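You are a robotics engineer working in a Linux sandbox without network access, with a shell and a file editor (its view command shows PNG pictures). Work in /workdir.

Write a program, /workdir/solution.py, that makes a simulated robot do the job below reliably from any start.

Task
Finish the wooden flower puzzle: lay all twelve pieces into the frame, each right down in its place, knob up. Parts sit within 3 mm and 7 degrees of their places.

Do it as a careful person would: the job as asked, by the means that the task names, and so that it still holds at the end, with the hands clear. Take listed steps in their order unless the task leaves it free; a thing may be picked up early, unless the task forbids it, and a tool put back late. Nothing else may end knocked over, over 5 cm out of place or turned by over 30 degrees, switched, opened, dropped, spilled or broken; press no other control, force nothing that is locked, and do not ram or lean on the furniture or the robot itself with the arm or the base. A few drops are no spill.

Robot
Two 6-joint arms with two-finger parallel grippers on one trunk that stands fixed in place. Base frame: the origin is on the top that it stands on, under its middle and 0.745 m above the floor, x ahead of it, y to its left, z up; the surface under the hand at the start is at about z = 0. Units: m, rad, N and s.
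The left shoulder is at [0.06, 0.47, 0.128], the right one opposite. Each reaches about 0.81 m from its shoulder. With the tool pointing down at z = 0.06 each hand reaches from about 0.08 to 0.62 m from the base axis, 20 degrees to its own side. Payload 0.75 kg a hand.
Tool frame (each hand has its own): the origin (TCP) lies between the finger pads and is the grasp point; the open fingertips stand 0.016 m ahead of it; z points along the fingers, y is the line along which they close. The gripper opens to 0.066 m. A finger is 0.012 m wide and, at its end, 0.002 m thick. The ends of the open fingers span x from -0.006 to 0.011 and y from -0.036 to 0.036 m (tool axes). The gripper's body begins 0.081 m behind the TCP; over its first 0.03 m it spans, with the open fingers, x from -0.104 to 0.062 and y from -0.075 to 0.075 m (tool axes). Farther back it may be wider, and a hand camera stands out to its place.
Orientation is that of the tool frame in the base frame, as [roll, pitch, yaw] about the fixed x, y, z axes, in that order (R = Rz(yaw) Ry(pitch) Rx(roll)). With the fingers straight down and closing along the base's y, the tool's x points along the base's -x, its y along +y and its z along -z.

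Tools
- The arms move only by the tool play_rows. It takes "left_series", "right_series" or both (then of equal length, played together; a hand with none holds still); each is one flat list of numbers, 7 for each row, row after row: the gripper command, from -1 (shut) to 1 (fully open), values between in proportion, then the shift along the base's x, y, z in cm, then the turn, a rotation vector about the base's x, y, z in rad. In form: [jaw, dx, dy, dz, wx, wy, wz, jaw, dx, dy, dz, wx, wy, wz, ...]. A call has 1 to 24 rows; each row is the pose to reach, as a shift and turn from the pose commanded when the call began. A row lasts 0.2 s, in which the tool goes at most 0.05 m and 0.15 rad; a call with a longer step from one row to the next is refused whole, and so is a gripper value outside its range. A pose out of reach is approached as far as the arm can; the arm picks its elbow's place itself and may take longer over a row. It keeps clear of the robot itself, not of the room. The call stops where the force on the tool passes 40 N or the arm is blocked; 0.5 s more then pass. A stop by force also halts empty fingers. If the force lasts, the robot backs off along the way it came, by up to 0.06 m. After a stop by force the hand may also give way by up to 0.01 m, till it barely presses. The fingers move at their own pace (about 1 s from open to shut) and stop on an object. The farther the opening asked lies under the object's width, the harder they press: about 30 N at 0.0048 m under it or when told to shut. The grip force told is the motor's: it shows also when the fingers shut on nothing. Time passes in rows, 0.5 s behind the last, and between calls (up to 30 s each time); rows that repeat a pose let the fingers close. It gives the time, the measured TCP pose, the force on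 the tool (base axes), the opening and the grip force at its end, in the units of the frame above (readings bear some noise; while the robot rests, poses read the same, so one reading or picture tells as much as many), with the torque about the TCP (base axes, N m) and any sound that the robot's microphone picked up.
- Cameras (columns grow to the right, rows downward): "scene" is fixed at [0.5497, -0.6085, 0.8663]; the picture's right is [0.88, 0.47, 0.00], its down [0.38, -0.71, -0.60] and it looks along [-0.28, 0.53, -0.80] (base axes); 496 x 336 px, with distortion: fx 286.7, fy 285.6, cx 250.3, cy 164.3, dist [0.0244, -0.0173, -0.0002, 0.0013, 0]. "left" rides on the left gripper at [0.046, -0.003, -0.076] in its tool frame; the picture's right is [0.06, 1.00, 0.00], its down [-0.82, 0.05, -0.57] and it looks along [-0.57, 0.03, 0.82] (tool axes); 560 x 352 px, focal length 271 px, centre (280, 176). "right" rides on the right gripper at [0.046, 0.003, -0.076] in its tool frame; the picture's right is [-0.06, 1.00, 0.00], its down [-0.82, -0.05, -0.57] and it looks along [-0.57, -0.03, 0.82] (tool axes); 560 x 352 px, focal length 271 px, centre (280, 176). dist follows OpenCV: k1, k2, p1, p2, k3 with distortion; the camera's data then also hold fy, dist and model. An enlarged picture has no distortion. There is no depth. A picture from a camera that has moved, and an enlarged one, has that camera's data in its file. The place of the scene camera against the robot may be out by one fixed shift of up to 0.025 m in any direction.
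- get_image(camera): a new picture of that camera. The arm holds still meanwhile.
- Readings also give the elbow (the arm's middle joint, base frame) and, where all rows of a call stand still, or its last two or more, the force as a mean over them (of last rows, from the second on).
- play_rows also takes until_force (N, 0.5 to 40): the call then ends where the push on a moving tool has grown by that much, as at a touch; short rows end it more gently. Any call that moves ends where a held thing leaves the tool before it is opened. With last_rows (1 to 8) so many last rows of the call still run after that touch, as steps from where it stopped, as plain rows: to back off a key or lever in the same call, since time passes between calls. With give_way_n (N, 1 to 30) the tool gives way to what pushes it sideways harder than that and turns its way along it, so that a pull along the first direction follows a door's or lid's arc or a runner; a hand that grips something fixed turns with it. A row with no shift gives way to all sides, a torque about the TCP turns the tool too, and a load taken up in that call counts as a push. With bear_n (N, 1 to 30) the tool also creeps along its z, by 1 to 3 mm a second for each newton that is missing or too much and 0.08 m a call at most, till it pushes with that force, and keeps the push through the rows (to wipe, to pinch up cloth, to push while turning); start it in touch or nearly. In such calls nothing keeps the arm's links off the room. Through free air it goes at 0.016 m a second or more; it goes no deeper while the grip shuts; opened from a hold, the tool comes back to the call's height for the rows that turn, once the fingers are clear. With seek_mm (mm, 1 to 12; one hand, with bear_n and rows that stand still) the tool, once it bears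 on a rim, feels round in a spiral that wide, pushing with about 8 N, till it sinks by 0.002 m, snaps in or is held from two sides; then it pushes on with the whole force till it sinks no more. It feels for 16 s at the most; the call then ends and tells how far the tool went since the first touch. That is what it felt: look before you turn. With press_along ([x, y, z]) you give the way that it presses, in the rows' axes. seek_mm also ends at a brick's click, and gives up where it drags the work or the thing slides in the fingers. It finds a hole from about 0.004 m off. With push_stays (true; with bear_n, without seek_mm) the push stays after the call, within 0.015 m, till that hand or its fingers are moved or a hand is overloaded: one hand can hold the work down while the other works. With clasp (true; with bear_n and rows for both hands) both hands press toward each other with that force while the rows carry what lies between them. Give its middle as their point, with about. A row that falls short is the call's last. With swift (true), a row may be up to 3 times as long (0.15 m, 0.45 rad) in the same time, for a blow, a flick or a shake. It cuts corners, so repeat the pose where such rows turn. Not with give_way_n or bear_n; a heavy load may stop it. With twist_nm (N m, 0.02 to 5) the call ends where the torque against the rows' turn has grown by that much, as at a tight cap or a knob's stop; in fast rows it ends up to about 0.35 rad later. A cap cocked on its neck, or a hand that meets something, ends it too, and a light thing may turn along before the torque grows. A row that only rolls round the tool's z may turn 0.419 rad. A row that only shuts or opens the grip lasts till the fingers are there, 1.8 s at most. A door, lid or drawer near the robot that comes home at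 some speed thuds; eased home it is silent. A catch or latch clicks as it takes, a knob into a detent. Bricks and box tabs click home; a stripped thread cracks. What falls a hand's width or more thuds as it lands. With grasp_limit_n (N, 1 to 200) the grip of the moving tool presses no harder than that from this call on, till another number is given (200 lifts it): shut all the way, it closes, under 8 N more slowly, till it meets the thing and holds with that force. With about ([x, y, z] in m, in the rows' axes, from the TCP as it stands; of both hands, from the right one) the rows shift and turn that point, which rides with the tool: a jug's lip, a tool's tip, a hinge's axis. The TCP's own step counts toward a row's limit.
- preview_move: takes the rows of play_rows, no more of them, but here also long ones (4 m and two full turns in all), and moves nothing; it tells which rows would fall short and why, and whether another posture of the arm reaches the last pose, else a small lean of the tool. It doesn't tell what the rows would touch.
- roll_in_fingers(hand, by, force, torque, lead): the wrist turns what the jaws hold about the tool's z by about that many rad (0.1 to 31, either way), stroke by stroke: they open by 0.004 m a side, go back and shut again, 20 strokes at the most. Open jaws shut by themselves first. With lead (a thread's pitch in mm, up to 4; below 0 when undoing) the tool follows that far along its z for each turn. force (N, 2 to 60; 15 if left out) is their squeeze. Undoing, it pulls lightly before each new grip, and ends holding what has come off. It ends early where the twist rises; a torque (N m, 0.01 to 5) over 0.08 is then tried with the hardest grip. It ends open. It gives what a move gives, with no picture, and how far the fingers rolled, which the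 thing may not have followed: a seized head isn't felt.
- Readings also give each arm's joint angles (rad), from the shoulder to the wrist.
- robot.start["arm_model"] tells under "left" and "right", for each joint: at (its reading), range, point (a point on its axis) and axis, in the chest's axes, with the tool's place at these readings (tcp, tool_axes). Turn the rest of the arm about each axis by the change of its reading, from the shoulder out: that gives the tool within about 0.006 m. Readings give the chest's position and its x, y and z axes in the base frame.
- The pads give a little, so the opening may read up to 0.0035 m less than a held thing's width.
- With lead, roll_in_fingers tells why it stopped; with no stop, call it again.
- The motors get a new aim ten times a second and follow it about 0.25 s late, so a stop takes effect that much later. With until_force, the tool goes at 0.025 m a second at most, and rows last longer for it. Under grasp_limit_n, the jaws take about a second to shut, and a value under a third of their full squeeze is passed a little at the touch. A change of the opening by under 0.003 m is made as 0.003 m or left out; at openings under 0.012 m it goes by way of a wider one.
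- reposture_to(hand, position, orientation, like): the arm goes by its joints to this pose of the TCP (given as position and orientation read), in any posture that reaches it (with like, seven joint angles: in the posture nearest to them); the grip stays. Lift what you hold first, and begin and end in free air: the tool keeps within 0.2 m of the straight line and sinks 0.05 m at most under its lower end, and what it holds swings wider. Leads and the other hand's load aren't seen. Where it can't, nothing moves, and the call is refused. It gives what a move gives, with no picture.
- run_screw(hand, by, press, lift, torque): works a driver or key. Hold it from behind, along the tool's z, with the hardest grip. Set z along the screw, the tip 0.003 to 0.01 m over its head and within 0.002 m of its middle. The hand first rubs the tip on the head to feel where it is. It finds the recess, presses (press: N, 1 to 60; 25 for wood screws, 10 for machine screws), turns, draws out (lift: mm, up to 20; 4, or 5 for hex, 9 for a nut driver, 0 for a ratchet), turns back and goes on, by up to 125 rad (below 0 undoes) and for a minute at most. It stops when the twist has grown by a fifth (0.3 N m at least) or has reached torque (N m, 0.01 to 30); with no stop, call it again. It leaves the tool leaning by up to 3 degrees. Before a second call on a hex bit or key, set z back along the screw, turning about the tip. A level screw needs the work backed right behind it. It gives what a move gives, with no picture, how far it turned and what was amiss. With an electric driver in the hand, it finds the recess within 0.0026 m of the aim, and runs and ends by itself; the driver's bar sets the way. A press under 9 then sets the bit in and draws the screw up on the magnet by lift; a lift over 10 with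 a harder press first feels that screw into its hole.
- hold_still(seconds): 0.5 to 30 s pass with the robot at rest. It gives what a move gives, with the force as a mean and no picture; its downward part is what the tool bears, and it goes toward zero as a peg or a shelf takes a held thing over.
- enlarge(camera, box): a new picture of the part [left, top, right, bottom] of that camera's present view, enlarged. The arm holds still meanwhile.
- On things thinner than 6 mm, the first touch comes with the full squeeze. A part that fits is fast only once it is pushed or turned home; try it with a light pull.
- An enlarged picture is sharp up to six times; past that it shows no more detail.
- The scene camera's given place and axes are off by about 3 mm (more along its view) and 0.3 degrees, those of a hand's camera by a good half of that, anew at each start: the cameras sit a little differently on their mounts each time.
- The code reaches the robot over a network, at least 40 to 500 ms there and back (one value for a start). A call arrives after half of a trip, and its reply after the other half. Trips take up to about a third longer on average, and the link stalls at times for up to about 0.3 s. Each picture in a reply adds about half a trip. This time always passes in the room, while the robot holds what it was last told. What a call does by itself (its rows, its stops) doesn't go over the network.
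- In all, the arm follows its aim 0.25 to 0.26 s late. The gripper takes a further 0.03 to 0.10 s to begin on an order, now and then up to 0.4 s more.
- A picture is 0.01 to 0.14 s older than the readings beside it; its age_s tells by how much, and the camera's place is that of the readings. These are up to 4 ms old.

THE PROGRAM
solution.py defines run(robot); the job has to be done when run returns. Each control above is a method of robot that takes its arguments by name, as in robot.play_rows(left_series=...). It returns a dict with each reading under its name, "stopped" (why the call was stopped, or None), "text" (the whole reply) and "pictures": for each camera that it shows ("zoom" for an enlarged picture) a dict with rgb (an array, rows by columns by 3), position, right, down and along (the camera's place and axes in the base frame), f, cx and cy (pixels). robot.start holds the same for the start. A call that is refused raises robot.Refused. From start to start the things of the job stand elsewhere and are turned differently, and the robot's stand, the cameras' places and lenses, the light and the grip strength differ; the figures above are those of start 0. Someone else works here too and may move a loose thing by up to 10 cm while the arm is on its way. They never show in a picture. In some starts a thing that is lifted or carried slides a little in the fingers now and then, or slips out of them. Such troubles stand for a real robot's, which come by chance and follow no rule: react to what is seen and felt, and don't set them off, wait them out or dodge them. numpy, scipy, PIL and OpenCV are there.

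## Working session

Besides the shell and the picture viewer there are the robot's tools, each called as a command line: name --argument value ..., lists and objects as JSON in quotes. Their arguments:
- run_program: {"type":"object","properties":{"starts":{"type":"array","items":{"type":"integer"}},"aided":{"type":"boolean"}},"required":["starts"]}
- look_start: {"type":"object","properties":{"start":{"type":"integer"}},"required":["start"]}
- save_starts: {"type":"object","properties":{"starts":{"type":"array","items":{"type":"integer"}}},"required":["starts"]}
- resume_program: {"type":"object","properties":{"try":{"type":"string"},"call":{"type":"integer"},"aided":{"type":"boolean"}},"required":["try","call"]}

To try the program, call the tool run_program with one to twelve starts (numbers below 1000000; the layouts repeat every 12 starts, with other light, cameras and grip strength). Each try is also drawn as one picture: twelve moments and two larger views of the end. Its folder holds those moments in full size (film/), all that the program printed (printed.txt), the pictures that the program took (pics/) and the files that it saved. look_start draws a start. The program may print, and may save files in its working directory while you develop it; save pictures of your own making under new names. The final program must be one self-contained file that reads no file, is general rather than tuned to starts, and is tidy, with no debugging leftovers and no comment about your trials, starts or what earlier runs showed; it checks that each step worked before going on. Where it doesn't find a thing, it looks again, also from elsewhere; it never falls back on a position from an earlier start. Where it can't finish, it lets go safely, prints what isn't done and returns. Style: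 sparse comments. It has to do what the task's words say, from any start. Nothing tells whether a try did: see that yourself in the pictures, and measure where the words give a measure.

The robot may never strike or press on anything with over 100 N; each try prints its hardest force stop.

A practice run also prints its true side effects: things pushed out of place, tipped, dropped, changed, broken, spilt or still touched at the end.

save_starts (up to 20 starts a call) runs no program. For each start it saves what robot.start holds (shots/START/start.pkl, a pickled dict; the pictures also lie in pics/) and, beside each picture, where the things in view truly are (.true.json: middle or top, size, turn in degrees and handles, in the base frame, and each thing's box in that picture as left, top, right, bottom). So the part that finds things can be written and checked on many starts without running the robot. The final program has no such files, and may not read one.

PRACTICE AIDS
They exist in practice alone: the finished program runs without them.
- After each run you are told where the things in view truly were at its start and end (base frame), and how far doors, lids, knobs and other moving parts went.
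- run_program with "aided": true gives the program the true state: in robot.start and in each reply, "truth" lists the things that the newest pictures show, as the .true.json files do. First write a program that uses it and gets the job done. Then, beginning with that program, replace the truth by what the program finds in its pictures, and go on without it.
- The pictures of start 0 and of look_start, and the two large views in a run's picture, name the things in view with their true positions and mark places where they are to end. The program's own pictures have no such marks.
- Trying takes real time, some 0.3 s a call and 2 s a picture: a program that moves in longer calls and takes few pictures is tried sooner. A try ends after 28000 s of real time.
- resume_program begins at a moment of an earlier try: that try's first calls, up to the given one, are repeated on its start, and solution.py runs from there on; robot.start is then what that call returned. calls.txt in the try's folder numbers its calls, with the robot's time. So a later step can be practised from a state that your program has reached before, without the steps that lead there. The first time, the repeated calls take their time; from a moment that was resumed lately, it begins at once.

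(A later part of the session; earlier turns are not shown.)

run_program --starts '[107,105,200,201,202,203,204,205,206,207,208,209]' --aided true

```text
start 107: the program ran to its end; ended at 1411 s after 1106 calls; force stops 0; side effects: none; picture: runs/030_start107/film.png
truly, at the start (base frame, m): puzzle frame middle [0.323, -0.021, 0.009], turned -88.0 degrees; yellow petal piece middle [0.434, 0.189, 0.022], turned 40.0 degrees; yellow petal piece middle [0.35, 0.204, 0.022], turned -160.0 degrees; yellow petal piece middle [0.256, 0.4, 0.022], turned 30.0 degrees; yellow petal piece middle [0.433, -0.367, 0.022], turned -127.0 degrees; yellow petal piece middle [0.361, -0.424, 0.022], turned -28.0 degrees; yellow petal piece middle [0.161, -0.355, 0.014], turned -159.0 degrees; orange middle piece middle [0.354, -0.252, 0.022], turned -79.0 degrees; large leaf piece middle [0.321, 0.283, 0.022], turned 8.0 degrees; long leaf piece middle [0.433, -0.271, 0.022], turned -114.0 degrees; broad leaf piece middle [0.277, -0.385, 0.022], turned 111.0 degrees; small leaf piece middle [0.162, 0.29, 0.014], turned -82.0 degrees; brown stalk piece middle [0.399, 0.346, 0.022], turned -93.0 degrees; puzzle parts board middle [0.35, 0.275, 0.004], turned -90.0 degrees; puzzle pieces board middle [0.355, -0.322, 0.004], turned -89.0 degrees
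truly, at the end (base frame, m): puzzle frame middle [0.321, -0.017, 0.009], turned -88.0 degrees; yellow petal piece middle [0.343, -0.051, 0.027], turned 114.0 degrees; yellow petal piece middle [0.32, -0.083, 0.027], turned 174.0 degrees; yellow petal piece middle [0.383, -0.056, 0.027], turned 54.0 degrees; yellow petal piece middle [0.399, -0.091, 0.027], turned -6.0 degrees; yellow petal piece middle [0.376, -0.123, 0.027], turned -66.0 degrees; yellow petal piece middle [0.336, -0.119, 0.027], turned -126.0 degrees; orange middle piece middle [0.359, -0.088, 0.027], turned 174.0 degrees; large leaf piece middle [0.246, 0.002, 0.027], turned -96.0 degrees; long leaf piece middle [0.32, 0.084, 0.027], turned 20.0 degrees; broad leaf piece middle [0.351, 0.025, 0.027], turned -8.0 degrees; small leaf piece middle [0.281, -0.052, 0.027], turned -108.0 degrees; brown stalk piece middle [0.279, 0.041, 0.027], turned -49.0 degrees; puzzle pieces board middle [0.355, -0.322, 0.004], turned -89.0 degrees; yellow t-shirt middle [0.305, -0.586, 0.028], its own corners (two of the hem, then the upper outer ends) [[0.242, -0.568, 0.002], [0.271, -0.655, 0.002], [0.301, -0.682, 0.001], [0.261, -0.504, 0.001]], the middle of its top edge [0.405, -0.607, 0.002], 20% lying open; puzzle parts board middle [0.35, 0.275, 0.004], turned -90.0 degrees
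Setback: the small leaf is not where it was
Setback: the stalk is not where it was
Setback: the stalk is not where it was
All twelve pieces lie in their places.

start 105: the program ran to its end; ended at 1207 s after 1003 calls; force stops 0; side effects: none; picture: runs/030_start105/film.png
truly, at the start (base frame, m): puzzle frame middle [0.403, -0.021, 0.009], turned 12.0 degrees; yellow petal piece middle [0.446, 0.19, 0.022], turned 45.0 degrees; yellow petal piece middle [0.362, 0.221, 0.022], turned 1.0 degrees; yellow petal piece middle [0.212, 0.332, 0.018], turned 89.0 degrees; yellow petal piece middle [0.445, -0.414, 0.022], turned -56.0 degrees; yellow petal piece middle [0.342, -0.431, 0.022], turned 69.0 degrees; yellow petal piece middle [0.213, -0.259, 0.018], turned 145.0 degrees; orange middle piece middle [0.358, -0.297, 0.022], turned 147.0 degrees; large leaf piece middle [0.349, 0.375, 0.022], turned 104.0 degrees; long leaf piece middle [0.429, -0.266, 0.022], turned -115.0 degrees; broad leaf piece middle [0.206, -0.358, 0.018], turned 180.0 degrees; small leaf piece middle [0.249, 0.256, 0.022], turned 75.0 degrees; brown stalk piece middle [0.484, 0.288, 0.022], turned 37.0 degrees; puzzle parts board middle [0.356, 0.27, 0.004], turned -85.0 degrees; puzzle pieces board middle [0.35, -0.315, 0.004], turned -90.0 degrees
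truly, at the end (base frame, m): puzzle frame middle [0.405, -0.019, 0.009], turned 12.0 degrees; yellow petal piece middle [0.5, 0.054, 0.027], turned 34.0 degrees; yellow petal piece middle [0.465, 0.071, 0.027], turned 94.0 degrees; yellow petal piece middle [0.432, 0.049, 0.027], turned 154.0 degrees; yellow petal piece middle [0.435, 0.009, 0.027], turned -146.0 degrees; yellow petal piece middle [0.471, -0.008, 0.027], turned -86.0 degrees; yellow petal piece middle [0.503, 0.014, 0.027], turned -26.0 degrees; orange middle piece middle [0.468, 0.033, 0.027], turned 94.0 degrees; large leaf piece middle [0.399, -0.096, 0.027], turned 4.0 degrees; long leaf piece middle [0.306, -0.038, 0.027], turned 120.0 degrees; broad leaf piece middle [0.358, 0.003, 0.027], turned 92.0 degrees; small leaf piece middle [0.447, -0.052, 0.027], turned -8.0 degrees; brown stalk piece middle [0.355, -0.07, 0.027], turned 51.0 degrees; puzzle pieces board middle [0.35, -0.315, 0.004], turned -90.0 degrees; yellow t-shirt middle [0.305, -0.586, 0.028], its own corners (two of the hem, then the upper outer ends) [[0.242, -0.568, 0.002], [0.271, -0.655, 0.002], [0.301, -0.682, 0.001], [0.261, -0.504, 0.001]], the middle of its top edge [0.405, -0.607, 0.002], 20% lying open; puzzle parts board middle [0.356, 0.27, 0.004], turned -85.0 degrees
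Setback: the petal is not under the hand
Setback: the petal is not where it was
All twelve pieces lie in their places.

start 200: the program ran to its end; ended at 1371 s after 914 calls; force stops 0; side effects: none; picture: runs/030_start200/film.png
truly, at the start (base frame, m): puzzle frame middle [0.341, -0.006, 0.009], turned 17.0 degrees; yellow petal piece middle [0.46, 0.185, 0.022], turned -27.0 degrees; yellow petal piece middle [0.378, 0.241, 0.022], turned -156.0 degrees; yellow petal piece middle [0.267, 0.398, 0.022], turned 36.0 degrees; yellow petal piece middle [0.428, -0.399, 0.022], turned 167.0 degrees; yellow petal piece middle [0.386, -0.31, 0.022], turned 24.0 degrees; yellow petal piece middle [0.269, -0.262, 0.022], turned -110.0 degrees; orange middle piece middle [0.356, -0.2, 0.022], turned -144.0 degrees; large leaf piece middle [0.381, 0.363, 0.022], turned 74.0 degrees; long leaf piece middle [0.469, -0.297, 0.022], turned -165.0 degrees; broad leaf piece middle [0.204, -0.394, 0.014], turned -68.0 degrees; small leaf piece middle [0.263, 0.276, 0.022], turned 4.0 degrees; brown stalk piece middle [0.49, 0.34, 0.02], turned 30.0 degrees; puzzle parts board middle [0.35, 0.275, 0.004], turned -90.0 degrees; puzzle pieces board middle [0.35, -0.315, 0.004], turned -90.0 degrees
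truly, at the end (base frame, m): puzzle frame middle [0.342, -0.01, 0.009], turned 16.0 degrees; yellow petal piece middle [0.432, 0.069, 0.027], turned 38.0 degrees; yellow petal piece middle [0.395, 0.084, 0.027], turned 98.0 degrees; yellow petal piece middle [0.364, 0.059, 0.027], turned 159.0 degrees; yellow petal piece middle [0.407, 0.005, 0.027], turned -82.0 degrees; yellow petal piece middle [0.438, 0.03, 0.027], turned -24.0 degrees; yellow petal piece middle [0.37, 0.02, 0.027], turned -142.0 degrees; orange middle piece middle [0.401, 0.045, 0.027], turned -142.0 degrees; large leaf piece middle [0.342, -0.088, 0.027], turned 9.0 degrees; long leaf piece middle [0.244, -0.036, 0.027], turned 124.0 degrees; broad leaf piece middle [0.294, 0.008, 0.027], turned 97.0 degrees; small leaf piece middle [0.386, -0.04, 0.027], turned -4.0 degrees; brown stalk piece middle [0.296, -0.065, 0.027], turned 55.0 degrees; puzzle pieces board middle [0.35, -0.315, 0.004], turned -90.0 degrees; puzzle parts board middle [0.35, 0.275, 0.004], turned -90.0 degrees; yellow t-shirt middle [0.305, -0.586, 0.028], its own corners (two of the hem, then the upper outer ends) [[0.242, -0.568, 0.002], [0.271, -0.655, 0.002], [0.301, -0.682, 0.001], [0.261, -0.504, 0.001]], the middle of its top edge [0.405, -0.607, 0.002], 20% lying open
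All twelve pieces lie in their places.

start 201: the program ran to its end; ended at 2005 s after 1927 calls; force stops 0; side effects: none; picture: runs/030_start201/film.png
truly, at the start (base frame, m): puzzle frame middle [0.403, -0.021, 0.009], turned 12.0 degrees; yellow petal piece middle [0.446, 0.19, 0.022], turned 45.0 degrees; yellow petal piece middle [0.362, 0.221, 0.022], turned 1.0 degrees; yellow petal piece middle [0.212, 0.332, 0.018], turned 89.0 degrees; yellow petal piece middle [0.445, -0.414, 0.022], turned -56.0 degrees; yellow petal piece middle [0.342, -0.431, 0.022], turned 69.0 degrees; yellow petal piece middle [0.213, -0.259, 0.018], turned 145.0 degrees; orange middle piece middle [0.358, -0.297, 0.022], turned 147.0 degrees; large leaf piece middle [0.349, 0.375, 0.022], turned 104.0 degrees; long leaf piece middle [0.429, -0.266, 0.022], turned -115.0 degrees; broad leaf piece middle [0.206, -0.358, 0.018], turned 180.0 degrees; small leaf piece middle [0.249, 0.256, 0.022], turned 75.0 degrees; brown stalk piece middle [0.484, 0.288, 0.022], turned 37.0 degrees; puzzle parts board middle [0.356, 0.27, 0.004], turned -85.0 degrees; puzzle pieces board middle [0.35, -0.315, 0.004], turned -90.0 degrees
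truly, at the end (base frame, m): puzzle frame middle [0.407, -0.031, 0.009], turned 10.0 degrees; yellow petal piece middle [0.471, 0.055, 0.027], turned 92.0 degrees; yellow petal piece middle [0.506, 0.037, 0.027], turned 31.0 degrees; yellow petal piece middle [0.438, -0.005, 0.027], turned -148.0 degrees; yellow petal piece middle [0.507, -0.003, 0.027], turned -29.0 degrees; yellow petal piece middle [0.473, -0.023, 0.027], turned -88.0 degrees; yellow petal piece middle [0.437, 0.035, 0.027], turned 152.0 degrees; orange middle piece middle [0.473, 0.016, 0.027], turned 91.0 degrees; large leaf piece middle [0.398, -0.108, 0.027], turned 2.0 degrees; broad leaf piece middle [0.362, -0.008, 0.027], turned 90.0 degrees; small leaf piece middle [0.448, -0.066, 0.027], turned -10.0 degrees; brown stalk piece middle [0.356, -0.08, 0.027], turned 49.0 degrees; puzzle pieces board middle [0.35, -0.315, 0.004], turned -90.0 degrees; yellow t-shirt middle [0.305, -0.586, 0.028], its own corners (two of the hem, then the upper outer ends) [[0.242, -0.568, 0.002], [0.271, -0.655, 0.002], [0.301, -0.682, 0.001], [0.261, -0.504, 0.001]], the middle of its top edge [0.405, -0.607, 0.002], 20% lying open; puzzle parts board middle [0.356, 0.27, 0.004], turned -85.0 degrees
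All twelve pieces lie in their places.

start 202: the program ran to its end; ended at 1460 s after 1014 calls; force stops 0; side effects: none; picture: runs/030_start202/film.png
truly, at the start (base frame, m): puzzle frame middle [0.318, -0.02, 0.009], turned -89.0 degrees; yellow petal piece middle [0.443, 0.197, 0.022], turned 43.0 degrees; yellow petal piece middle [0.359, 0.209, 0.022], turned -157.0 degrees; yellow petal piece middle [0.241, 0.389, 0.022], turned 71.0 degrees; yellow petal piece middle [0.468, -0.381, 0.022], turned 8.0 degrees; yellow petal piece middle [0.402, -0.427, 0.022], turned 89.0 degrees; yellow petal piece middle [0.154, -0.292, 0.014], turned 58.0 degrees; orange middle piece middle [0.363, -0.295, 0.022], turned -87.0 degrees; large leaf piece middle [0.382, 0.336, 0.022], turned 67.0 degrees; long leaf piece middle [0.442, -0.3, 0.022], turned -154.0 degrees; broad leaf piece middle [0.267, -0.367, 0.022], turned -108.0 degrees; small leaf piece middle [0.272, 0.263, 0.022], turned 72.0 degrees; brown stalk piece middle [0.487, 0.331, 0.02], turned 117.0 degrees; puzzle parts board middle [0.355, 0.279, 0.004], turned -87.0 degrees; puzzle pieces board middle [0.35, -0.315, 0.004], turned -90.0 degrees
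truly, at the end (base frame, m): puzzle frame middle [0.315, -0.015, 0.009], turned -88.0 degrees; yellow petal piece middle [0.337, -0.05, 0.027], turned 114.0 degrees; yellow petal piece middle [0.376, -0.054, 0.027], turned 53.0 degrees; yellow petal piece middle [0.314, -0.081, 0.027], turned 174.0 degrees; yellow petal piece middle [0.392, -0.09, 0.027], turned -6.0 degrees; yellow petal piece middle [0.33, -0.118, 0.027], turned -126.0 degrees; yellow petal piece middle [0.369, -0.122, 0.027], turned -66.0 degrees; orange middle piece middle [0.353, -0.087, 0.027], turned 174.0 degrees; large leaf piece middle [0.241, 0.004, 0.027], turned -96.0 degrees; long leaf piece middle [0.314, 0.086, 0.027], turned 20.0 degrees; broad leaf piece middle [0.345, 0.027, 0.027], turned -8.0 degrees; small leaf piece middle [0.275, -0.051, 0.027], turned -109.0 degrees; brown stalk piece middle [0.274, 0.043, 0.027], turned -49.0 degrees; puzzle pieces board middle [0.35, -0.315, 0.004], turned -90.0 degrees; yellow t-shirt middle [0.305, -0.586, 0.028], its own corners (two of the hem, then the upper outer ends) [[0.242, -0.568, 0.002], [0.271, -0.655, 0.002], [0.301, -0.682, 0.001], [0.261, -0.504, 0.001]], the middle of its top edge [0.405, -0.607, 0.002], 20% lying open; puzzle parts board middle [0.355, 0.279, 0.004], turned -87.0 degrees
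Setback: the long leaf is not under the hand
Setback: the long leaf is not where it was
Setback: the petal is not where it was
Setback: the petal is not where it was
All twelve pieces lie in their places.

start 203: the program ran to its end; ended at 2278 s after 1474 calls; force stops 0; side effects: none; picture: runs/030_start203/film.png
truly, at the start (base frame, m): puzzle frame middle [0.323, -0.021, 0.009], turned -88.0 degrees; yellow petal piece middle [0.434, 0.188, 0.022], turned 40.0 degrees; yellow petal piece middle [0.35, 0.204, 0.022], turned -160.0 degrees; yellow petal piece middle [0.256, 0.4, 0.022], turned 30.0 degrees; yellow petal piece middle [0.433, -0.367, 0.022], turned -127.0 degrees; yellow petal piece middle [0.36, -0.424, 0.022], turned -28.0 degrees; yellow petal piece middle [0.16, -0.356, 0.014], turned -159.0 degrees; orange middle piece middle [0.353, -0.252, 0.022], turned -79.0 degrees; large leaf piece middle [0.321, 0.283, 0.022], turned 8.0 degrees; long leaf piece middle [0.433, -0.271, 0.022], turned -114.0 degrees; broad leaf piece middle [0.277, -0.385, 0.022], turned 111.0 degrees; small leaf piece middle [0.162, 0.29, 0.014], turned -82.0 degrees; brown stalk piece middle [0.399, 0.346, 0.022], turned -93.0 degrees; puzzle parts board middle [0.35, 0.275, 0.004], turned -90.0 degrees; puzzle pieces board middle [0.355, -0.322, 0.004], turned -89.0 degrees
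truly, at the end (base frame, m): puzzle frame middle [0.32, -0.025, 0.009], turned -88.0 degrees; yellow petal piece middle [0.343, -0.059, 0.027], turned 114.0 degrees; yellow petal piece middle [0.32, -0.091, 0.027], turned 174.0 degrees; yellow petal piece middle [0.382, -0.064, 0.027], turned 53.0 degrees; yellow petal piece middle [0.398, -0.099, 0.027], turned -6.0 degrees; yellow petal piece middle [0.375, -0.131, 0.027], turned -66.0 degrees; yellow petal piece middle [0.335, -0.127, 0.027], turned -126.0 degrees; orange middle piece middle [0.359, -0.096, 0.027], turned 174.0 degrees; large leaf piece middle [0.246, -0.006, 0.027], turned -97.0 degrees; long leaf piece middle [0.319, 0.077, 0.027], turned 20.0 degrees; broad leaf piece middle [0.35, -0.003, 0.026], turned 16.0 degrees; small leaf piece middle [0.158, 0.29, 0.009], turned -113.0 degrees; brown stalk piece middle [0.279, 0.034, 0.027], turned -49.0 degrees; puzzle pieces board middle [0.355, -0.322, 0.004], turned -89.0 degrees; puzzle parts board middle [0.35, 0.275, 0.004], turned -90.0 degrees; yellow t-shirt middle [0.305, -0.586, 0.028], its own corners (two of the hem, then the upper outer ends) [[0.242, -0.568, 0.002], [0.271, -0.655, 0.002], [0.301, -0.682, 0.001], [0.261, -0.504, 0.001]], the middle of its top edge [0.405, -0.607, 0.002], 20% lying open
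Setback: the small leaf does not show in the fingers
Setback: the small leaf is not where it was
Setback: the small leaf is not where it was
Setback: the petal does not show in the fingers
Setback: the small leaf is not where it was
Setback: the small leaf is not where it was
Setback: the small leaf is not where it was
Setback: the small leaf is not where it was
Setback: the small leaf is not where it was
Setback: the small leaf is not where it was
Setback: the broad leaf is not where it was
Not done: broad leaf, small leaf

start 204: the program ran to its end; ended at 1590 s after 1297 calls; force stops 0; side effects: none; picture: runs/030_start204/film.png
truly, at the start (base frame, m): puzzle frame middle [0.308, -0.021, 0.009], turned 162.0 degrees; yellow petal piece middle [0.463, 0.173, 0.022], turned 125.0 degrees; yellow petal piece middle [0.344, 0.272, 0.022], turned 84.0 degrees; yellow petal piece middle [0.192, 0.367, 0.019], turned -60.0 degrees; yellow petal piece middle [0.465, -0.424, 0.022], turned 158.0 degrees; yellow petal piece middle [0.354, -0.411, 0.022], turned 24.0 degrees; yellow petal piece middle [0.232, -0.272, 0.022], turned 174.0 degrees; orange middle piece middle [0.353, -0.3, 0.022], turned -80.0 degrees; large leaf piece middle [0.327, 0.386, 0.022], turned 124.0 degrees; long leaf piece middle [0.458, -0.295, 0.022], turned 151.0 degrees; broad leaf piece middle [0.202, -0.416, 0.018], turned -175.0 degrees; small leaf piece middle [0.253, 0.257, 0.022], turned -54.0 degrees; brown stalk piece middle [0.415, 0.319, 0.022], turned -80.0 degrees; puzzle parts board middle [0.333, 0.275, 0.004], turned -85.0 degrees; puzzle pieces board middle [0.35, -0.333, 0.004], turned -92.0 degrees
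truly, at the end (base frame, m): puzzle frame middle [0.305, -0.026, 0.009], turned 162.0 degrees; yellow petal piece middle [0.242, -0.003, 0.027], turned 63.0 degrees; yellow petal piece middle [0.204, -0.005, 0.027], turned 123.0 degrees; yellow petal piece middle [0.186, -0.041, 0.027], turned -176.0 degrees; yellow petal piece middle [0.208, -0.074, 0.027], turned -116.0 degrees; yellow petal piece middle [0.265, -0.036, 0.027], turned 4.0 degrees; yellow petal piece middle [0.248, -0.071, 0.027], turned -55.0 degrees; orange middle piece middle [0.225, -0.038, 0.027], turned 126.0 degrees; large leaf piece middle [0.349, 0.037, 0.027], turned 154.0 degrees; long leaf piece middle [0.4, -0.06, 0.027], turned -90.0 degrees; broad leaf piece middle [0.334, -0.069, 0.027], turned -117.0 degrees; small leaf piece middle [0.286, 0.024, 0.027], turned 143.0 degrees; brown stalk piece middle [0.374, -0.007, 0.027], turned -159.0 degrees; puzzle pieces board middle [0.35, -0.333, 0.004], turned -92.0 degrees; puzzle parts board middle [0.334, 0.275, 0.004], turned -85.0 degrees; yellow t-shirt middle [0.305, -0.586, 0.028], its own corners (two of the hem, then the upper outer ends) [[0.242, -0.568, 0.002], [0.271, -0.655, 0.002], [0.301, -0.682, 0.001], [0.261, -0.504, 0.001]], the middle of its top edge [0.405, -0.607, 0.002], 20% lying open
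All twelve pieces lie in their places.

start 205: the program ran to its end; ended at 2007 s after 1243 calls; force stops 0; side effects: none; picture: runs/030_start205/film.png
truly, at the start (base frame, m): puzzle frame middle [0.354, -0.009, 0.009], turned -89.0 degrees; yellow petal piece middle [0.46, 0.185, 0.022], turned -115.0 degrees; yellow petal piece middle [0.357, 0.24, 0.022], turned 1.0 degrees; yellow petal piece middle [0.112, 0.242, 0.014], turned 118.0 degrees; yellow petal piece middle [0.471, -0.391, 0.022], turned -8.0 degrees; yellow petal piece middle [0.34, -0.44, 0.022], turned 59.0 degrees; yellow petal piece middle [0.228, -0.279, 0.022], turned 52.0 degrees; orange middle piece middle [0.372, -0.33, 0.022], turned -144.0 degrees; large leaf piece middle [0.355, 0.353, 0.022], turned 130.0 degrees; long leaf piece middle [0.482, -0.271, 0.019], turned -120.0 degrees; broad leaf piece middle [0.249, -0.388, 0.022], turned -38.0 degrees; small leaf piece middle [0.281, 0.245, 0.022], turned 165.0 degrees; brown stalk piece middle [0.435, 0.312, 0.022], turned -85.0 degrees; puzzle parts board middle [0.35, 0.275, 0.004], turned -90.0 degrees; puzzle pieces board middle [0.347, -0.329, 0.004], turned -89.0 degrees
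truly, at the end (base frame, m): puzzle frame middle [0.349, -0.006, 0.009], turned -90.0 degrees; yellow petal piece middle [0.37, -0.042, 0.027], turned 111.0 degrees; yellow petal piece middle [0.409, -0.048, 0.027], turned 53.0 degrees; yellow petal piece middle [0.424, -0.084, 0.027], turned -8.0 degrees; yellow petal piece middle [0.36, -0.109, 0.027], turned -128.0 degrees; yellow petal piece middle [0.346, -0.073, 0.027], turned 171.0 degrees; yellow petal piece middle [0.399, -0.115, 0.027], turned -68.0 degrees; orange middle piece middle [0.385, -0.079, 0.027], turned 52.0 degrees; large leaf piece middle [0.275, 0.016, 0.027], turned -99.0 degrees; long leaf piece middle [0.352, 0.095, 0.027], turned 18.0 degrees; broad leaf piece middle [0.381, 0.035, 0.027], turned -10.0 degrees; small leaf piece middle [0.308, -0.04, 0.027], turned -110.0 degrees; brown stalk piece middle [0.31, 0.053, 0.027], turned -51.0 degrees; puzzle pieces board middle [0.347, -0.329, 0.004], turned -89.0 degrees; puzzle parts board middle [0.35, 0.275, 0.004], turned -90.0 degrees; yellow t-shirt middle [0.305, -0.586, 0.028], its own corners (two of the hem, then the upper outer ends) [[0.242, -0.568, 0.002], [0.271, -0.655, 0.002], [0.301, -0.682, 0.001], [0.261, -0.504, 0.001]], the middle of its top edge [0.405, -0.607, 0.002], 20% lying open
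Setback: the petal is not where it was
All twelve pieces lie in their places.

start 206: the program ran to its end; ended at 1234 s after 908 calls; force stops 0; side effects: none; picture: runs/030_start206/film.png
truly, at the start (base frame, m): puzzle frame middle [0.334, -0.009, 0.009], turned -176.0 degrees; yellow petal piece middle [0.439, 0.213, 0.022], turned 81.0 degrees; yellow petal piece middle [0.36, 0.159, 0.022], turned 40.0 degrees; yellow petal piece middle [0.257, 0.384, 0.022], turned -71.0 degrees; yellow petal piece middle [0.485, -0.421, 0.019], turned 96.0 degrees; yellow petal piece middle [0.368, -0.377, 0.022], turned 103.0 degrees; yellow petal piece middle [0.23, -0.274, 0.022], turned 65.0 degrees; orange middle piece middle [0.35, -0.245, 0.022], turned -80.0 degrees; large leaf piece middle [0.394, 0.276, 0.022], turned 7.0 degrees; long leaf piece middle [0.454, -0.297, 0.022], turned 116.0 degrees; broad leaf piece middle [0.211, -0.404, 0.018], turned 110.0 degrees; small leaf piece middle [0.254, 0.243, 0.022], turned 70.0 degrees; brown stalk piece middle [0.457, 0.38, 0.022], turned -38.0 degrees; puzzle parts board middle [0.332, 0.279, 0.004], turned -90.0 degrees; puzzle pieces board middle [0.35, -0.315, 0.004], turned -90.0 degrees
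truly, at the end (base frame, m): puzzle frame middle [0.33, -0.008, 0.009], turned -176.0 degrees; yellow petal piece middle [0.263, -0.01, 0.027], turned 86.0 degrees; yellow petal piece middle [0.293, -0.071, 0.027], turned -34.0 degrees; yellow petal piece middle [0.296, -0.032, 0.027], turned 26.0 degrees; yellow petal piece middle [0.258, -0.089, 0.027], turned -94.0 degrees; orange middle piece middle [0.26, -0.05, 0.027], turned 146.0 degrees; large leaf piece middle [0.346, 0.067, 0.027], turned 176.0 degrees; long leaf piece middle [0.43, -0.004, 0.027], turned -67.0 degrees; broad leaf piece middle [0.373, -0.036, 0.027], turned -96.0 degrees; small leaf piece middle [0.293, 0.031, 0.027], turned 164.0 degrees; brown stalk piece middle [0.386, 0.036, 0.027], turned -137.0 degrees; puzzle pieces board middle [0.35, -0.315, 0.004], turned -90.0 degrees; puzzle parts board middle [0.332, 0.279, 0.004], turned -90.0 degrees; yellow t-shirt middle [0.305, -0.586, 0.028], its own corners (two of the hem, then the upper outer ends) [[0.242, -0.568, 0.002], [0.271, -0.655, 0.002], [0.301, -0.682, 0.001], [0.261, -0.504, 0.001]], the middle of its top edge [0.405, -0.607, 0.002], 20% lying open
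All twelve pieces lie in their places.

start 207: the program ran to its end; ended at 1539 s after 1209 calls; force stops 0; side effects: none; picture: runs/030_start207/film.png
truly, at the start (base frame, m): puzzle frame middle [0.371, -0.035, 0.009], turned 3.0 degrees; yellow petal piece middle [0.452, 0.213, 0.022], turned -3.0 degrees; yellow petal piece middle [0.348, 0.29, 0.022], turned 151.0 degrees; yellow petal piece middle [0.26, 0.369, 0.022], turned 91.0 degrees; yellow petal piece middle [0.419, -0.411, 0.022], turned 96.0 degrees; yellow petal piece middle [0.352, -0.34, 0.022], turned -3.0 degrees; yellow petal piece middle [0.233, -0.268, 0.022], turned 97.0 degrees; orange middle piece middle [0.327, -0.213, 0.022], turned 139.0 degrees; large leaf piece middle [0.342, 0.411, 0.02], turned 129.0 degrees; long leaf piece middle [0.438, -0.287, 0.022], turned -37.0 degrees; broad leaf piece middle [0.206, -0.358, 0.018], turned 46.0 degrees; small leaf piece middle [0.243, 0.273, 0.022], turned -112.0 degrees; brown stalk piece middle [0.462, 0.348, 0.021], turned -126.0 degrees; puzzle parts board middle [0.335, 0.279, 0.004], turned -90.0 degrees; puzzle pieces board middle [0.346, -0.305, 0.004], turned -88.0 degrees
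truly, at the end (base frame, m): puzzle frame middle [0.365, -0.034, 0.009], turned 4.0 degrees; yellow petal piece middle [0.437, 0.046, 0.027], turned 86.0 degrees; yellow petal piece middle [0.47, 0.024, 0.027], turned 26.0 degrees; yellow petal piece middle [0.401, 0.028, 0.027], turned 148.0 degrees; yellow petal piece middle [0.467, -0.015, 0.027], turned -33.0 degrees; yellow petal piece middle [0.431, -0.033, 0.027], turned -94.0 degrees; yellow petal piece middle [0.398, -0.011, 0.027], turned -154.0 degrees; orange middle piece middle [0.435, 0.007, 0.027], turned 27.0 degrees; large leaf piece middle [0.348, -0.11, 0.027], turned -4.0 degrees; long leaf piece middle [0.264, -0.039, 0.027], turned 112.0 degrees; broad leaf piece middle [0.322, -0.006, 0.027], turned 84.0 degrees; small leaf piece middle [0.402, -0.074, 0.027], turned -16.0 degrees; brown stalk piece middle [0.308, -0.078, 0.027], turned 43.0 degrees; puzzle pieces board middle [0.346, -0.305, 0.004], turned -88.0 degrees; puzzle parts board middle [0.335, 0.279, 0.004], turned -90.0 degrees; yellow t-shirt middle [0.305, -0.586, 0.028], its own corners (two of the hem, then the upper outer ends) [[0.242, -0.568, 0.002], [0.271, -0.655, 0.002], [0.301, -0.682, 0.001], [0.261, -0.504, 0.001]], the middle of its top edge [0.405, -0.607, 0.002], 20% lying open
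Setback: the petal is not under the hand
All twelve pieces lie in their places.

start 208: the program ran to its end; ended at 1422 s after 1162 calls; force stops 0; side effects: none; picture: runs/030_start208/film.png
truly, at the start (base frame, m): puzzle frame middle [0.33, 0.08, 0.009], turned -90.0 degrees; yellow petal piece middle [0.482, 0.283, 0.022], turned -166.0 degrees; yellow petal piece middle [0.356, 0.318, 0.022], turned -156.0 degrees; yellow petal piece middle [0.276, 0.514, 0.02], turned -17.0 degrees; yellow petal piece middle [0.429, -0.283, 0.022], turned 110.0 degrees; yellow petal piece middle [0.355, -0.305, 0.022], turned -78.0 degrees; yellow petal piece middle [0.083, -0.185, 0.014], turned 129.0 degrees; orange middle piece middle [0.35, -0.145, 0.022], turned -80.0 degrees; large leaf piece middle [0.357, 0.407, 0.022], turned -65.0 degrees; long leaf piece middle [0.406, -0.092, 0.022], turned -176.0 degrees; broad leaf piece middle [0.281, -0.271, 0.022], turned -143.0 degrees; small leaf piece middle [0.275, 0.376, 0.022], turned 91.0 degrees; brown stalk piece middle [0.45, 0.5, 0.022], turned 101.0 degrees; puzzle pieces board middle [0.35, -0.215, 0.004], turned -90.0 degrees; puzzle parts board middle [0.35, 0.388, 0.004], turned -86.0 degrees
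truly, at the end (base frame, m): puzzle frame middle [0.327, 0.085, 0.009], turned -90.0 degrees; yellow petal piece middle [0.349, 0.049, 0.027], turned 113.0 degrees; yellow petal piece middle [0.387, 0.043, 0.027], turned 54.0 degrees; yellow petal piece middle [0.339, -0.019, 0.027], turned -129.0 degrees; yellow petal piece middle [0.402, 0.007, 0.027], turned -7.0 degrees; yellow petal piece middle [0.378, -0.024, 0.027], turned -68.0 degrees; yellow petal piece middle [0.324, 0.018, 0.027], turned 172.0 degrees; orange middle piece middle [0.363, 0.012, 0.027], turned -8.0 degrees; large leaf piece middle [0.253, 0.106, 0.027], turned -98.0 degrees; long leaf piece middle [0.33, 0.185, 0.027], turned 18.0 degrees; broad leaf piece middle [0.358, 0.125, 0.027], turned -9.0 degrees; small leaf piece middle [0.286, 0.05, 0.027], turned -110.0 degrees; brown stalk piece middle [0.288, 0.144, 0.027], turned -51.0 degrees; yellow t-shirt middle [0.305, -0.486, 0.028], its own corners (two of the hem, then the upper outer ends) [[0.242, -0.468, 0.002], [0.271, -0.555, 0.002], [0.301, -0.582, 0.001], [0.261, -0.404, 0.001]], the middle of its top edge [0.405, -0.507, 0.002], 20% lying open; puzzle parts board middle [0.35, 0.388, 0.004], turned -86.0 degrees; puzzle pieces board middle [0.35, -0.215, 0.004], turned -90.0 degrees
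Setback: the petal is not where it was
All twelve pieces lie in their places.

start 209: the program ran to its end; ended at 1740 s after 1094 calls; force stops 0; side effects: none; picture: runs/030_start209/film.png
truly, at the start (base frame, m): puzzle frame middle [0.331, -0.028, 0.009], turned -86.0 degrees; yellow petal piece middle [0.435, 0.226, 0.022], turned -102.0 degrees; yellow petal piece middle [0.342, 0.173, 0.022], turned -120.0 degrees; yellow petal piece middle [0.433, -0.358, 0.022], turned -152.0 degrees; yellow petal piece middle [0.322, -0.431, 0.022], turned -84.0 degrees; yellow petal piece middle [0.252, -0.322, 0.022], turned 63.0 degrees; orange middle piece middle [0.35, -0.245, 0.022], turned -80.0 degrees; large leaf piece middle [0.316, 0.338, 0.022], turned 45.0 degrees; long leaf piece middle [0.469, -0.289, 0.022], turned -15.0 degrees; broad leaf piece middle [0.145, -0.327, 0.014], turned 52.0 degrees; small leaf piece middle [0.132, 0.246, 0.014], turned -3.0 degrees; brown stalk piece middle [0.484, 0.356, 0.021], turned 23.0 degrees; puzzle pieces board middle [0.35, -0.315, 0.004], turned -90.0 degrees; puzzle parts board middle [0.352, 0.282, 0.004], turned -89.0 degrees
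truly, at the end (base frame, m): puzzle frame middle [0.328, -0.029, 0.009], turned -88.0 degrees; yellow petal piece middle [0.389, -0.068, 0.027], turned 56.0 degrees; yellow petal piece middle [0.351, -0.064, 0.027], turned 115.0 degrees; yellow petal piece middle [0.328, -0.096, 0.027], turned 174.0 degrees; yellow petal piece middle [0.406, -0.104, 0.027], turned -6.0 degrees; yellow petal piece middle [0.383, -0.136, 0.027], turned -66.0 degrees; yellow petal piece middle [0.344, -0.132, 0.027], turned -125.0 degrees; orange middle piece middle [0.367, -0.101, 0.027], turned 175.0 degrees; large leaf piece middle [0.253, -0.011, 0.027], turned -96.0 degrees; long leaf piece middle [0.326, 0.072, 0.027], turned 20.0 degrees; broad leaf piece middle [0.357, 0.013, 0.027], turned -8.0 degrees; small leaf piece middle [0.288, -0.065, 0.027], turned -109.0 degrees; brown stalk piece middle [0.286, 0.028, 0.027], turned -48.0 degrees; puzzle pieces board middle [0.35, -0.315, 0.004], turned -90.0 degrees; puzzle parts board middle [0.352, 0.282, 0.004], turned -89.0 degrees; yellow t-shirt middle [0.305, -0.586, 0.028], its own corners (two of the hem, then the upper outer ends) [[0.242, -0.568, 0.002], [0.271, -0.655, 0.002], [0.301, -0.682, 0.001], [0.261, -0.504, 0.001]], the middle of its top edge [0.405, -0.607, 0.002], 20% lying open
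All twelve pieces lie in their places.
```

```bash
cd /workdir && grep -nE 'SETBACK|=====|survey|held|SOUND|STOP|sighted' runs/030_start203/notes.txt | cut -c1-230 | head -90
```

```text
2:[6 36s] sighted right 6 1.96 [327.2 -32.   18. ] [ -1.8   2.8  16.9 -70.6  19.   67.2]
4:[12 82s] sighted left 6 1.63 [318.2 -25.6  18. ] [ 14.5   2.    0.5   2.2  -7.5 119.7]
6:[13 94s] sighted right 7 1.58 [316.6 -26.3  18. ] [ 23.1  -0.2  19.2 -70.3  19.7  81.9]
7:[19 122s] survey [('broad leaf', 0.53, [270.0, -397.0]), ('middle', 0.56, [345.0, -258.0]), ('long leaf', 0.6, [428.0, -274.0]), ('petal', 0.61, [425.0, -372.0]), ('petal', 0.31, [387.0, -609.0]), ('petal', 0.31, [334.0, -552.0]
8:[25 149s] survey [('broad leaf', 0.53, [270.0, -397.0]), ('middle', 0.56, [345.0, -258.0]), ('long leaf', 0.6, [428.0, -274.0]), ('petal', 0.61, [425.0, -372.0]), ('petal', 0.31, [387.0, -609.0]), ('petal', 0.31, [334.0, -552.0]
10:[27 159s] ===== large leaf 0 left 0.08 None False [195.   0.]
14:[30 190s] held 0.4 62 [ -0.7   0.4  -0.1  -6.7 -12.    6.4]
16:[32 198s] held 0.37 64 [-0.   0.  -0.1 -7.7  0.3  0.2]
23:[38 249s] ===== long leaf 1 right 0.34 None False [45.  13.8]
27:[41 274s] held 0.52 45 [ 0.2 -0.1  0.5  0.9  3.7  8.5]
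29:[43 281s] held 0.49 45 [ 0.   0.  -0.1  2.3 -2.4 -1.6]
36:[49 329s] ===== broad leaf 2 right 0.07 None False [60.   6.9]
40:[52 358s] held 0.51 43 [ 0.6  0.5 -0.4 -4.1  4.6  2.3]
42:[54 367s] held 0.51 43 [-0.  -0.   0.1 -4.  -1.1 -1.1]
49:[60 419s] ===== small leaf 3 left 0.29 None False [60.  13.8]
53:[63 439s] held 0.04 50 [   1.7   -0.8   -4.6 -125.4   57.1 -128.9]
54:[63 439s] SETBACK the small leaf does not show in the fingers
61:[69 511s] SETBACK the small leaf is not where it was
67:[75 543s] SETBACK the small leaf is not where it was
69:[77 551s] ===== stalk 4 left 0.25 None False [285.   0.]
73:[80 576s] held 0.77 47 [ -0.5  -0.8  -0.7  -3.4 -12.4   7.3]
75:[82 584s] held 0.65 47 [ 0.2 -0.  -0.1 -0.4  4.  -1.5]
82:[88 645s] ===== petal 5 right 0.1 None False [315.   0.]
86:[91 667s] held 0.74 33 [-0.8  0.5 -0.2  8.1 -7.9  0.8]
88:[93 675s] held 0.76 33 [-0.  -0.  -0.   1.3  2.8 -0.2]
95:[99 743s] ===== petal 10 right 3.06 None False [195.  -20.6]
99:[102 765s] held 0.55 33 [ 0.1  0.2 -0.   2.1 12.5 -1.1]
101:[104 772s] held 0.58 33 [ 0.  -0.   0.   3.1  4.8  1.9]
110:[112 830s] ===== petal 6 right 0.07 None False [45.  0.]
114:[115 857s] held 0.84 32 [-0.  -0.3 -0.8 -2.8 -3.6 -2.3]
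116:[117 867s] held 0.83 32 [ 0.   0.  -0.  -0.1 -1.7 -0.6]
128:[127 921s] ===== petal 5 right 0.47 None False [75.   6.9]
132:[130 941s] held 0.77 33 [  0.5  -0.   -0.8 -15.  -17.3 -17.8]
134:[132 954s] held 0.74 33 [-0.  -0.  -0.  -0.8  3.7 -3.1]
145:[142 1020s] ===== petal 7 left 0.6 None False [270.   20.6]
149:[145 1043s] held 0.02 41 [ 0.9  1.8 -1.8 -1.4  2.3 31.1]
150:[145 1043s] SETBACK the petal does not show in the fingers
153:[147 1087s] ===== petal 7 left 2.81 None False [210.   20.6]
157:[150 1108s] held 0.63 38 [ -0.2   0.6   0.4 -13.9   0.9   0.3]
159:[152 1116s] held 0.65 38 [-0.   0.   0.  -2.6  3.4 -0.8]
167:[159 1176s] ===== petal 9 left 0.52 None False [285.  -13.8]
171:[162 1201s] held 0.62 29 [-0.4 -1.2  0.2  8.7 -9.8  3.6]
173:[164 1210s] held 0.61 29 [ 0.  -0.  -0.1 -0.6 -0.4  1.6]
182:[172 1273s] ===== petal 8 left 0.43 None False [180.   13.8]
186:[175 1300s] held 0.62 39 [ 1.3  0.7 -0.  -0.7 -8.  -3.3]
188:[177 1314s] held 0.63 39 [ 0.   0.   0.   1.2  0.3 -0.1]
201:[187 1373s] ===== petal 10 right 0.44 None False [60.  0.]
205:[190 1394s] held 0.74 35 [  0.1  -0.4  -0.3  -8.9  -7.6 -38.1]
207:[192 1407s] held 0.74 35 [ 0.   0.  -0.   1.4  1.5  0.3]
217:[201 1459s] ===== middle 11 right 0.11 None False [330.    6.9]
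221:[204 1481s] held 0.63 39 [ 0.3 -0.4  0.8 -0.3 -9.4  2.6]
223:[206 1490s] held 0.64 39 [ 0.  -0.  -0.  -3.5 -1.2 -1.2]
238:[226 1574s] survey [('petal', 0.31, [387.0, -609.0]), ('petal', 0.31, [334.0, -552.0]), ('stalk', 0.32, [236.0, -532.0]), ('stalk', 0.32, [321.0, 123.0])]
239:[233 1598s] survey [('petal', 0.31, [387.0, -609.0]), ('petal', 0.31, [334.0, -552.0]), ('stalk', 0.32, [236.0, -532.0]), ('stalk', 0.32, [321.0, 123.0])]
250:[244 1643s] SETBACK the small leaf is not where it was
251:[251 1665s] survey [('petal', 0.31, [387.0, -609.0]), ('petal', 0.31, [334.0, -552.0]), ('stalk', 0.32, [236.0, -532.0]), ('stalk', 0.32, [321.0, 123.0])]
252:[258 1688s] survey [('petal', 0.31, [387.0, -609.0]), ('petal', 0.31, [334.0, -552.0]), ('stalk', 0.32, [236.0, -532.0]), ('stalk', 0.32, [321.0, 123.0])]
263:[269 1733s] SETBACK the small leaf is not where it was
264:[276 1753s] survey [('petal', 0.31, [387.0, -609.0]), ('petal', 0.31, [334.0, -552.0]), ('stalk', 0.32, [236.0, -532.0]), ('stalk', 0.32, [321.0, 123.0])]
265:[283 1778s] survey [('petal', 0.31, [387.0, -609.0]), ('petal', 0.31, [334.0, -552.0]), ('stalk', 0.32, [236.0, -532.0]), ('stalk', 0.32, [321.0, 123.0])]
276:[294 1824s] SETBACK the small leaf is not where it was
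277:[300 1840s] survey [('petal', 0.31, [387.0, -609.0]), ('petal', 0.31, [334.0, -552.0]), ('stalk', 0.32, [236.0, -532.0]), ('stalk', 0.32, [321.0, 123.0]), ('large leaf', 0.44, [244.0, -12.0])]
278:[306 1860s] survey [('petal', 0.31, [387.0, -609.0]), ('petal', 0.31, [334.0, -552.0]), ('stalk', 0.32, [236.0, -532.0]), ('stalk', 0.32, [321.0, 123.0]), ('large leaf', 0.44, [244.0, -12.0])]
289:[317 1901s] SETBACK the small leaf is not where it was
290:[325 1928s] survey [('petal', 0.31, [387.0, -609.0]), ('petal', 0.31, [334.0, -552.0]), ('stalk', 0.32, [236.0, -532.0]), ('stalk', 0.32, [321.0, 123.0]), ('large leaf', 0.44, [244.0, -12.0])]
291:[333 1955s] survey [('petal', 0.31, [387.0, -609.0]), ('petal', 0.31, [334.0, -552.0]), ('stalk', 0.32, [236.0, -532.0]), ('stalk', 0.32, [321.0, 123.0]), ('large leaf', 0.44, [244.0, -12.0])]
302:[344 1999s] SETBACK the small leaf is not where it was
303:[351 2019s] survey [('petal', 0.31, [387.0, -609.0]), ('petal', 0.31, [334.0, -552.0]), ('stalk', 0.32, [236.0, -532.0]), ('stalk', 0.32, [321.0, 123.0]), ('large leaf', 0.44, [244.0, -12.0])]
304:[358 2042s] survey [('petal', 0.31, [387.0, -609.0]), ('petal', 0.31, [334.0, -552.0]), ('stalk', 0.32, [236.0, -532.0]), ('stalk', 0.32, [321.0, 123.0]), ('large leaf', 0.44, [244.0, -12.0])]
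315:[369 2086s] SETBACK the small leaf is not where it was
326:[379 2111s] ===== large leaf 0 right 0.12 None False [315.   0.]
330:[382 2131s] held 0.46 53 [ -0.    0.   -0.   11.  -10.7  41.6]
332:[384 2144s] held 0.48 53 [-0.   0.   0.1  3.4 -1.8  1.3]
359:[408 2257s] SETBACK the broad leaf is not where it was
```

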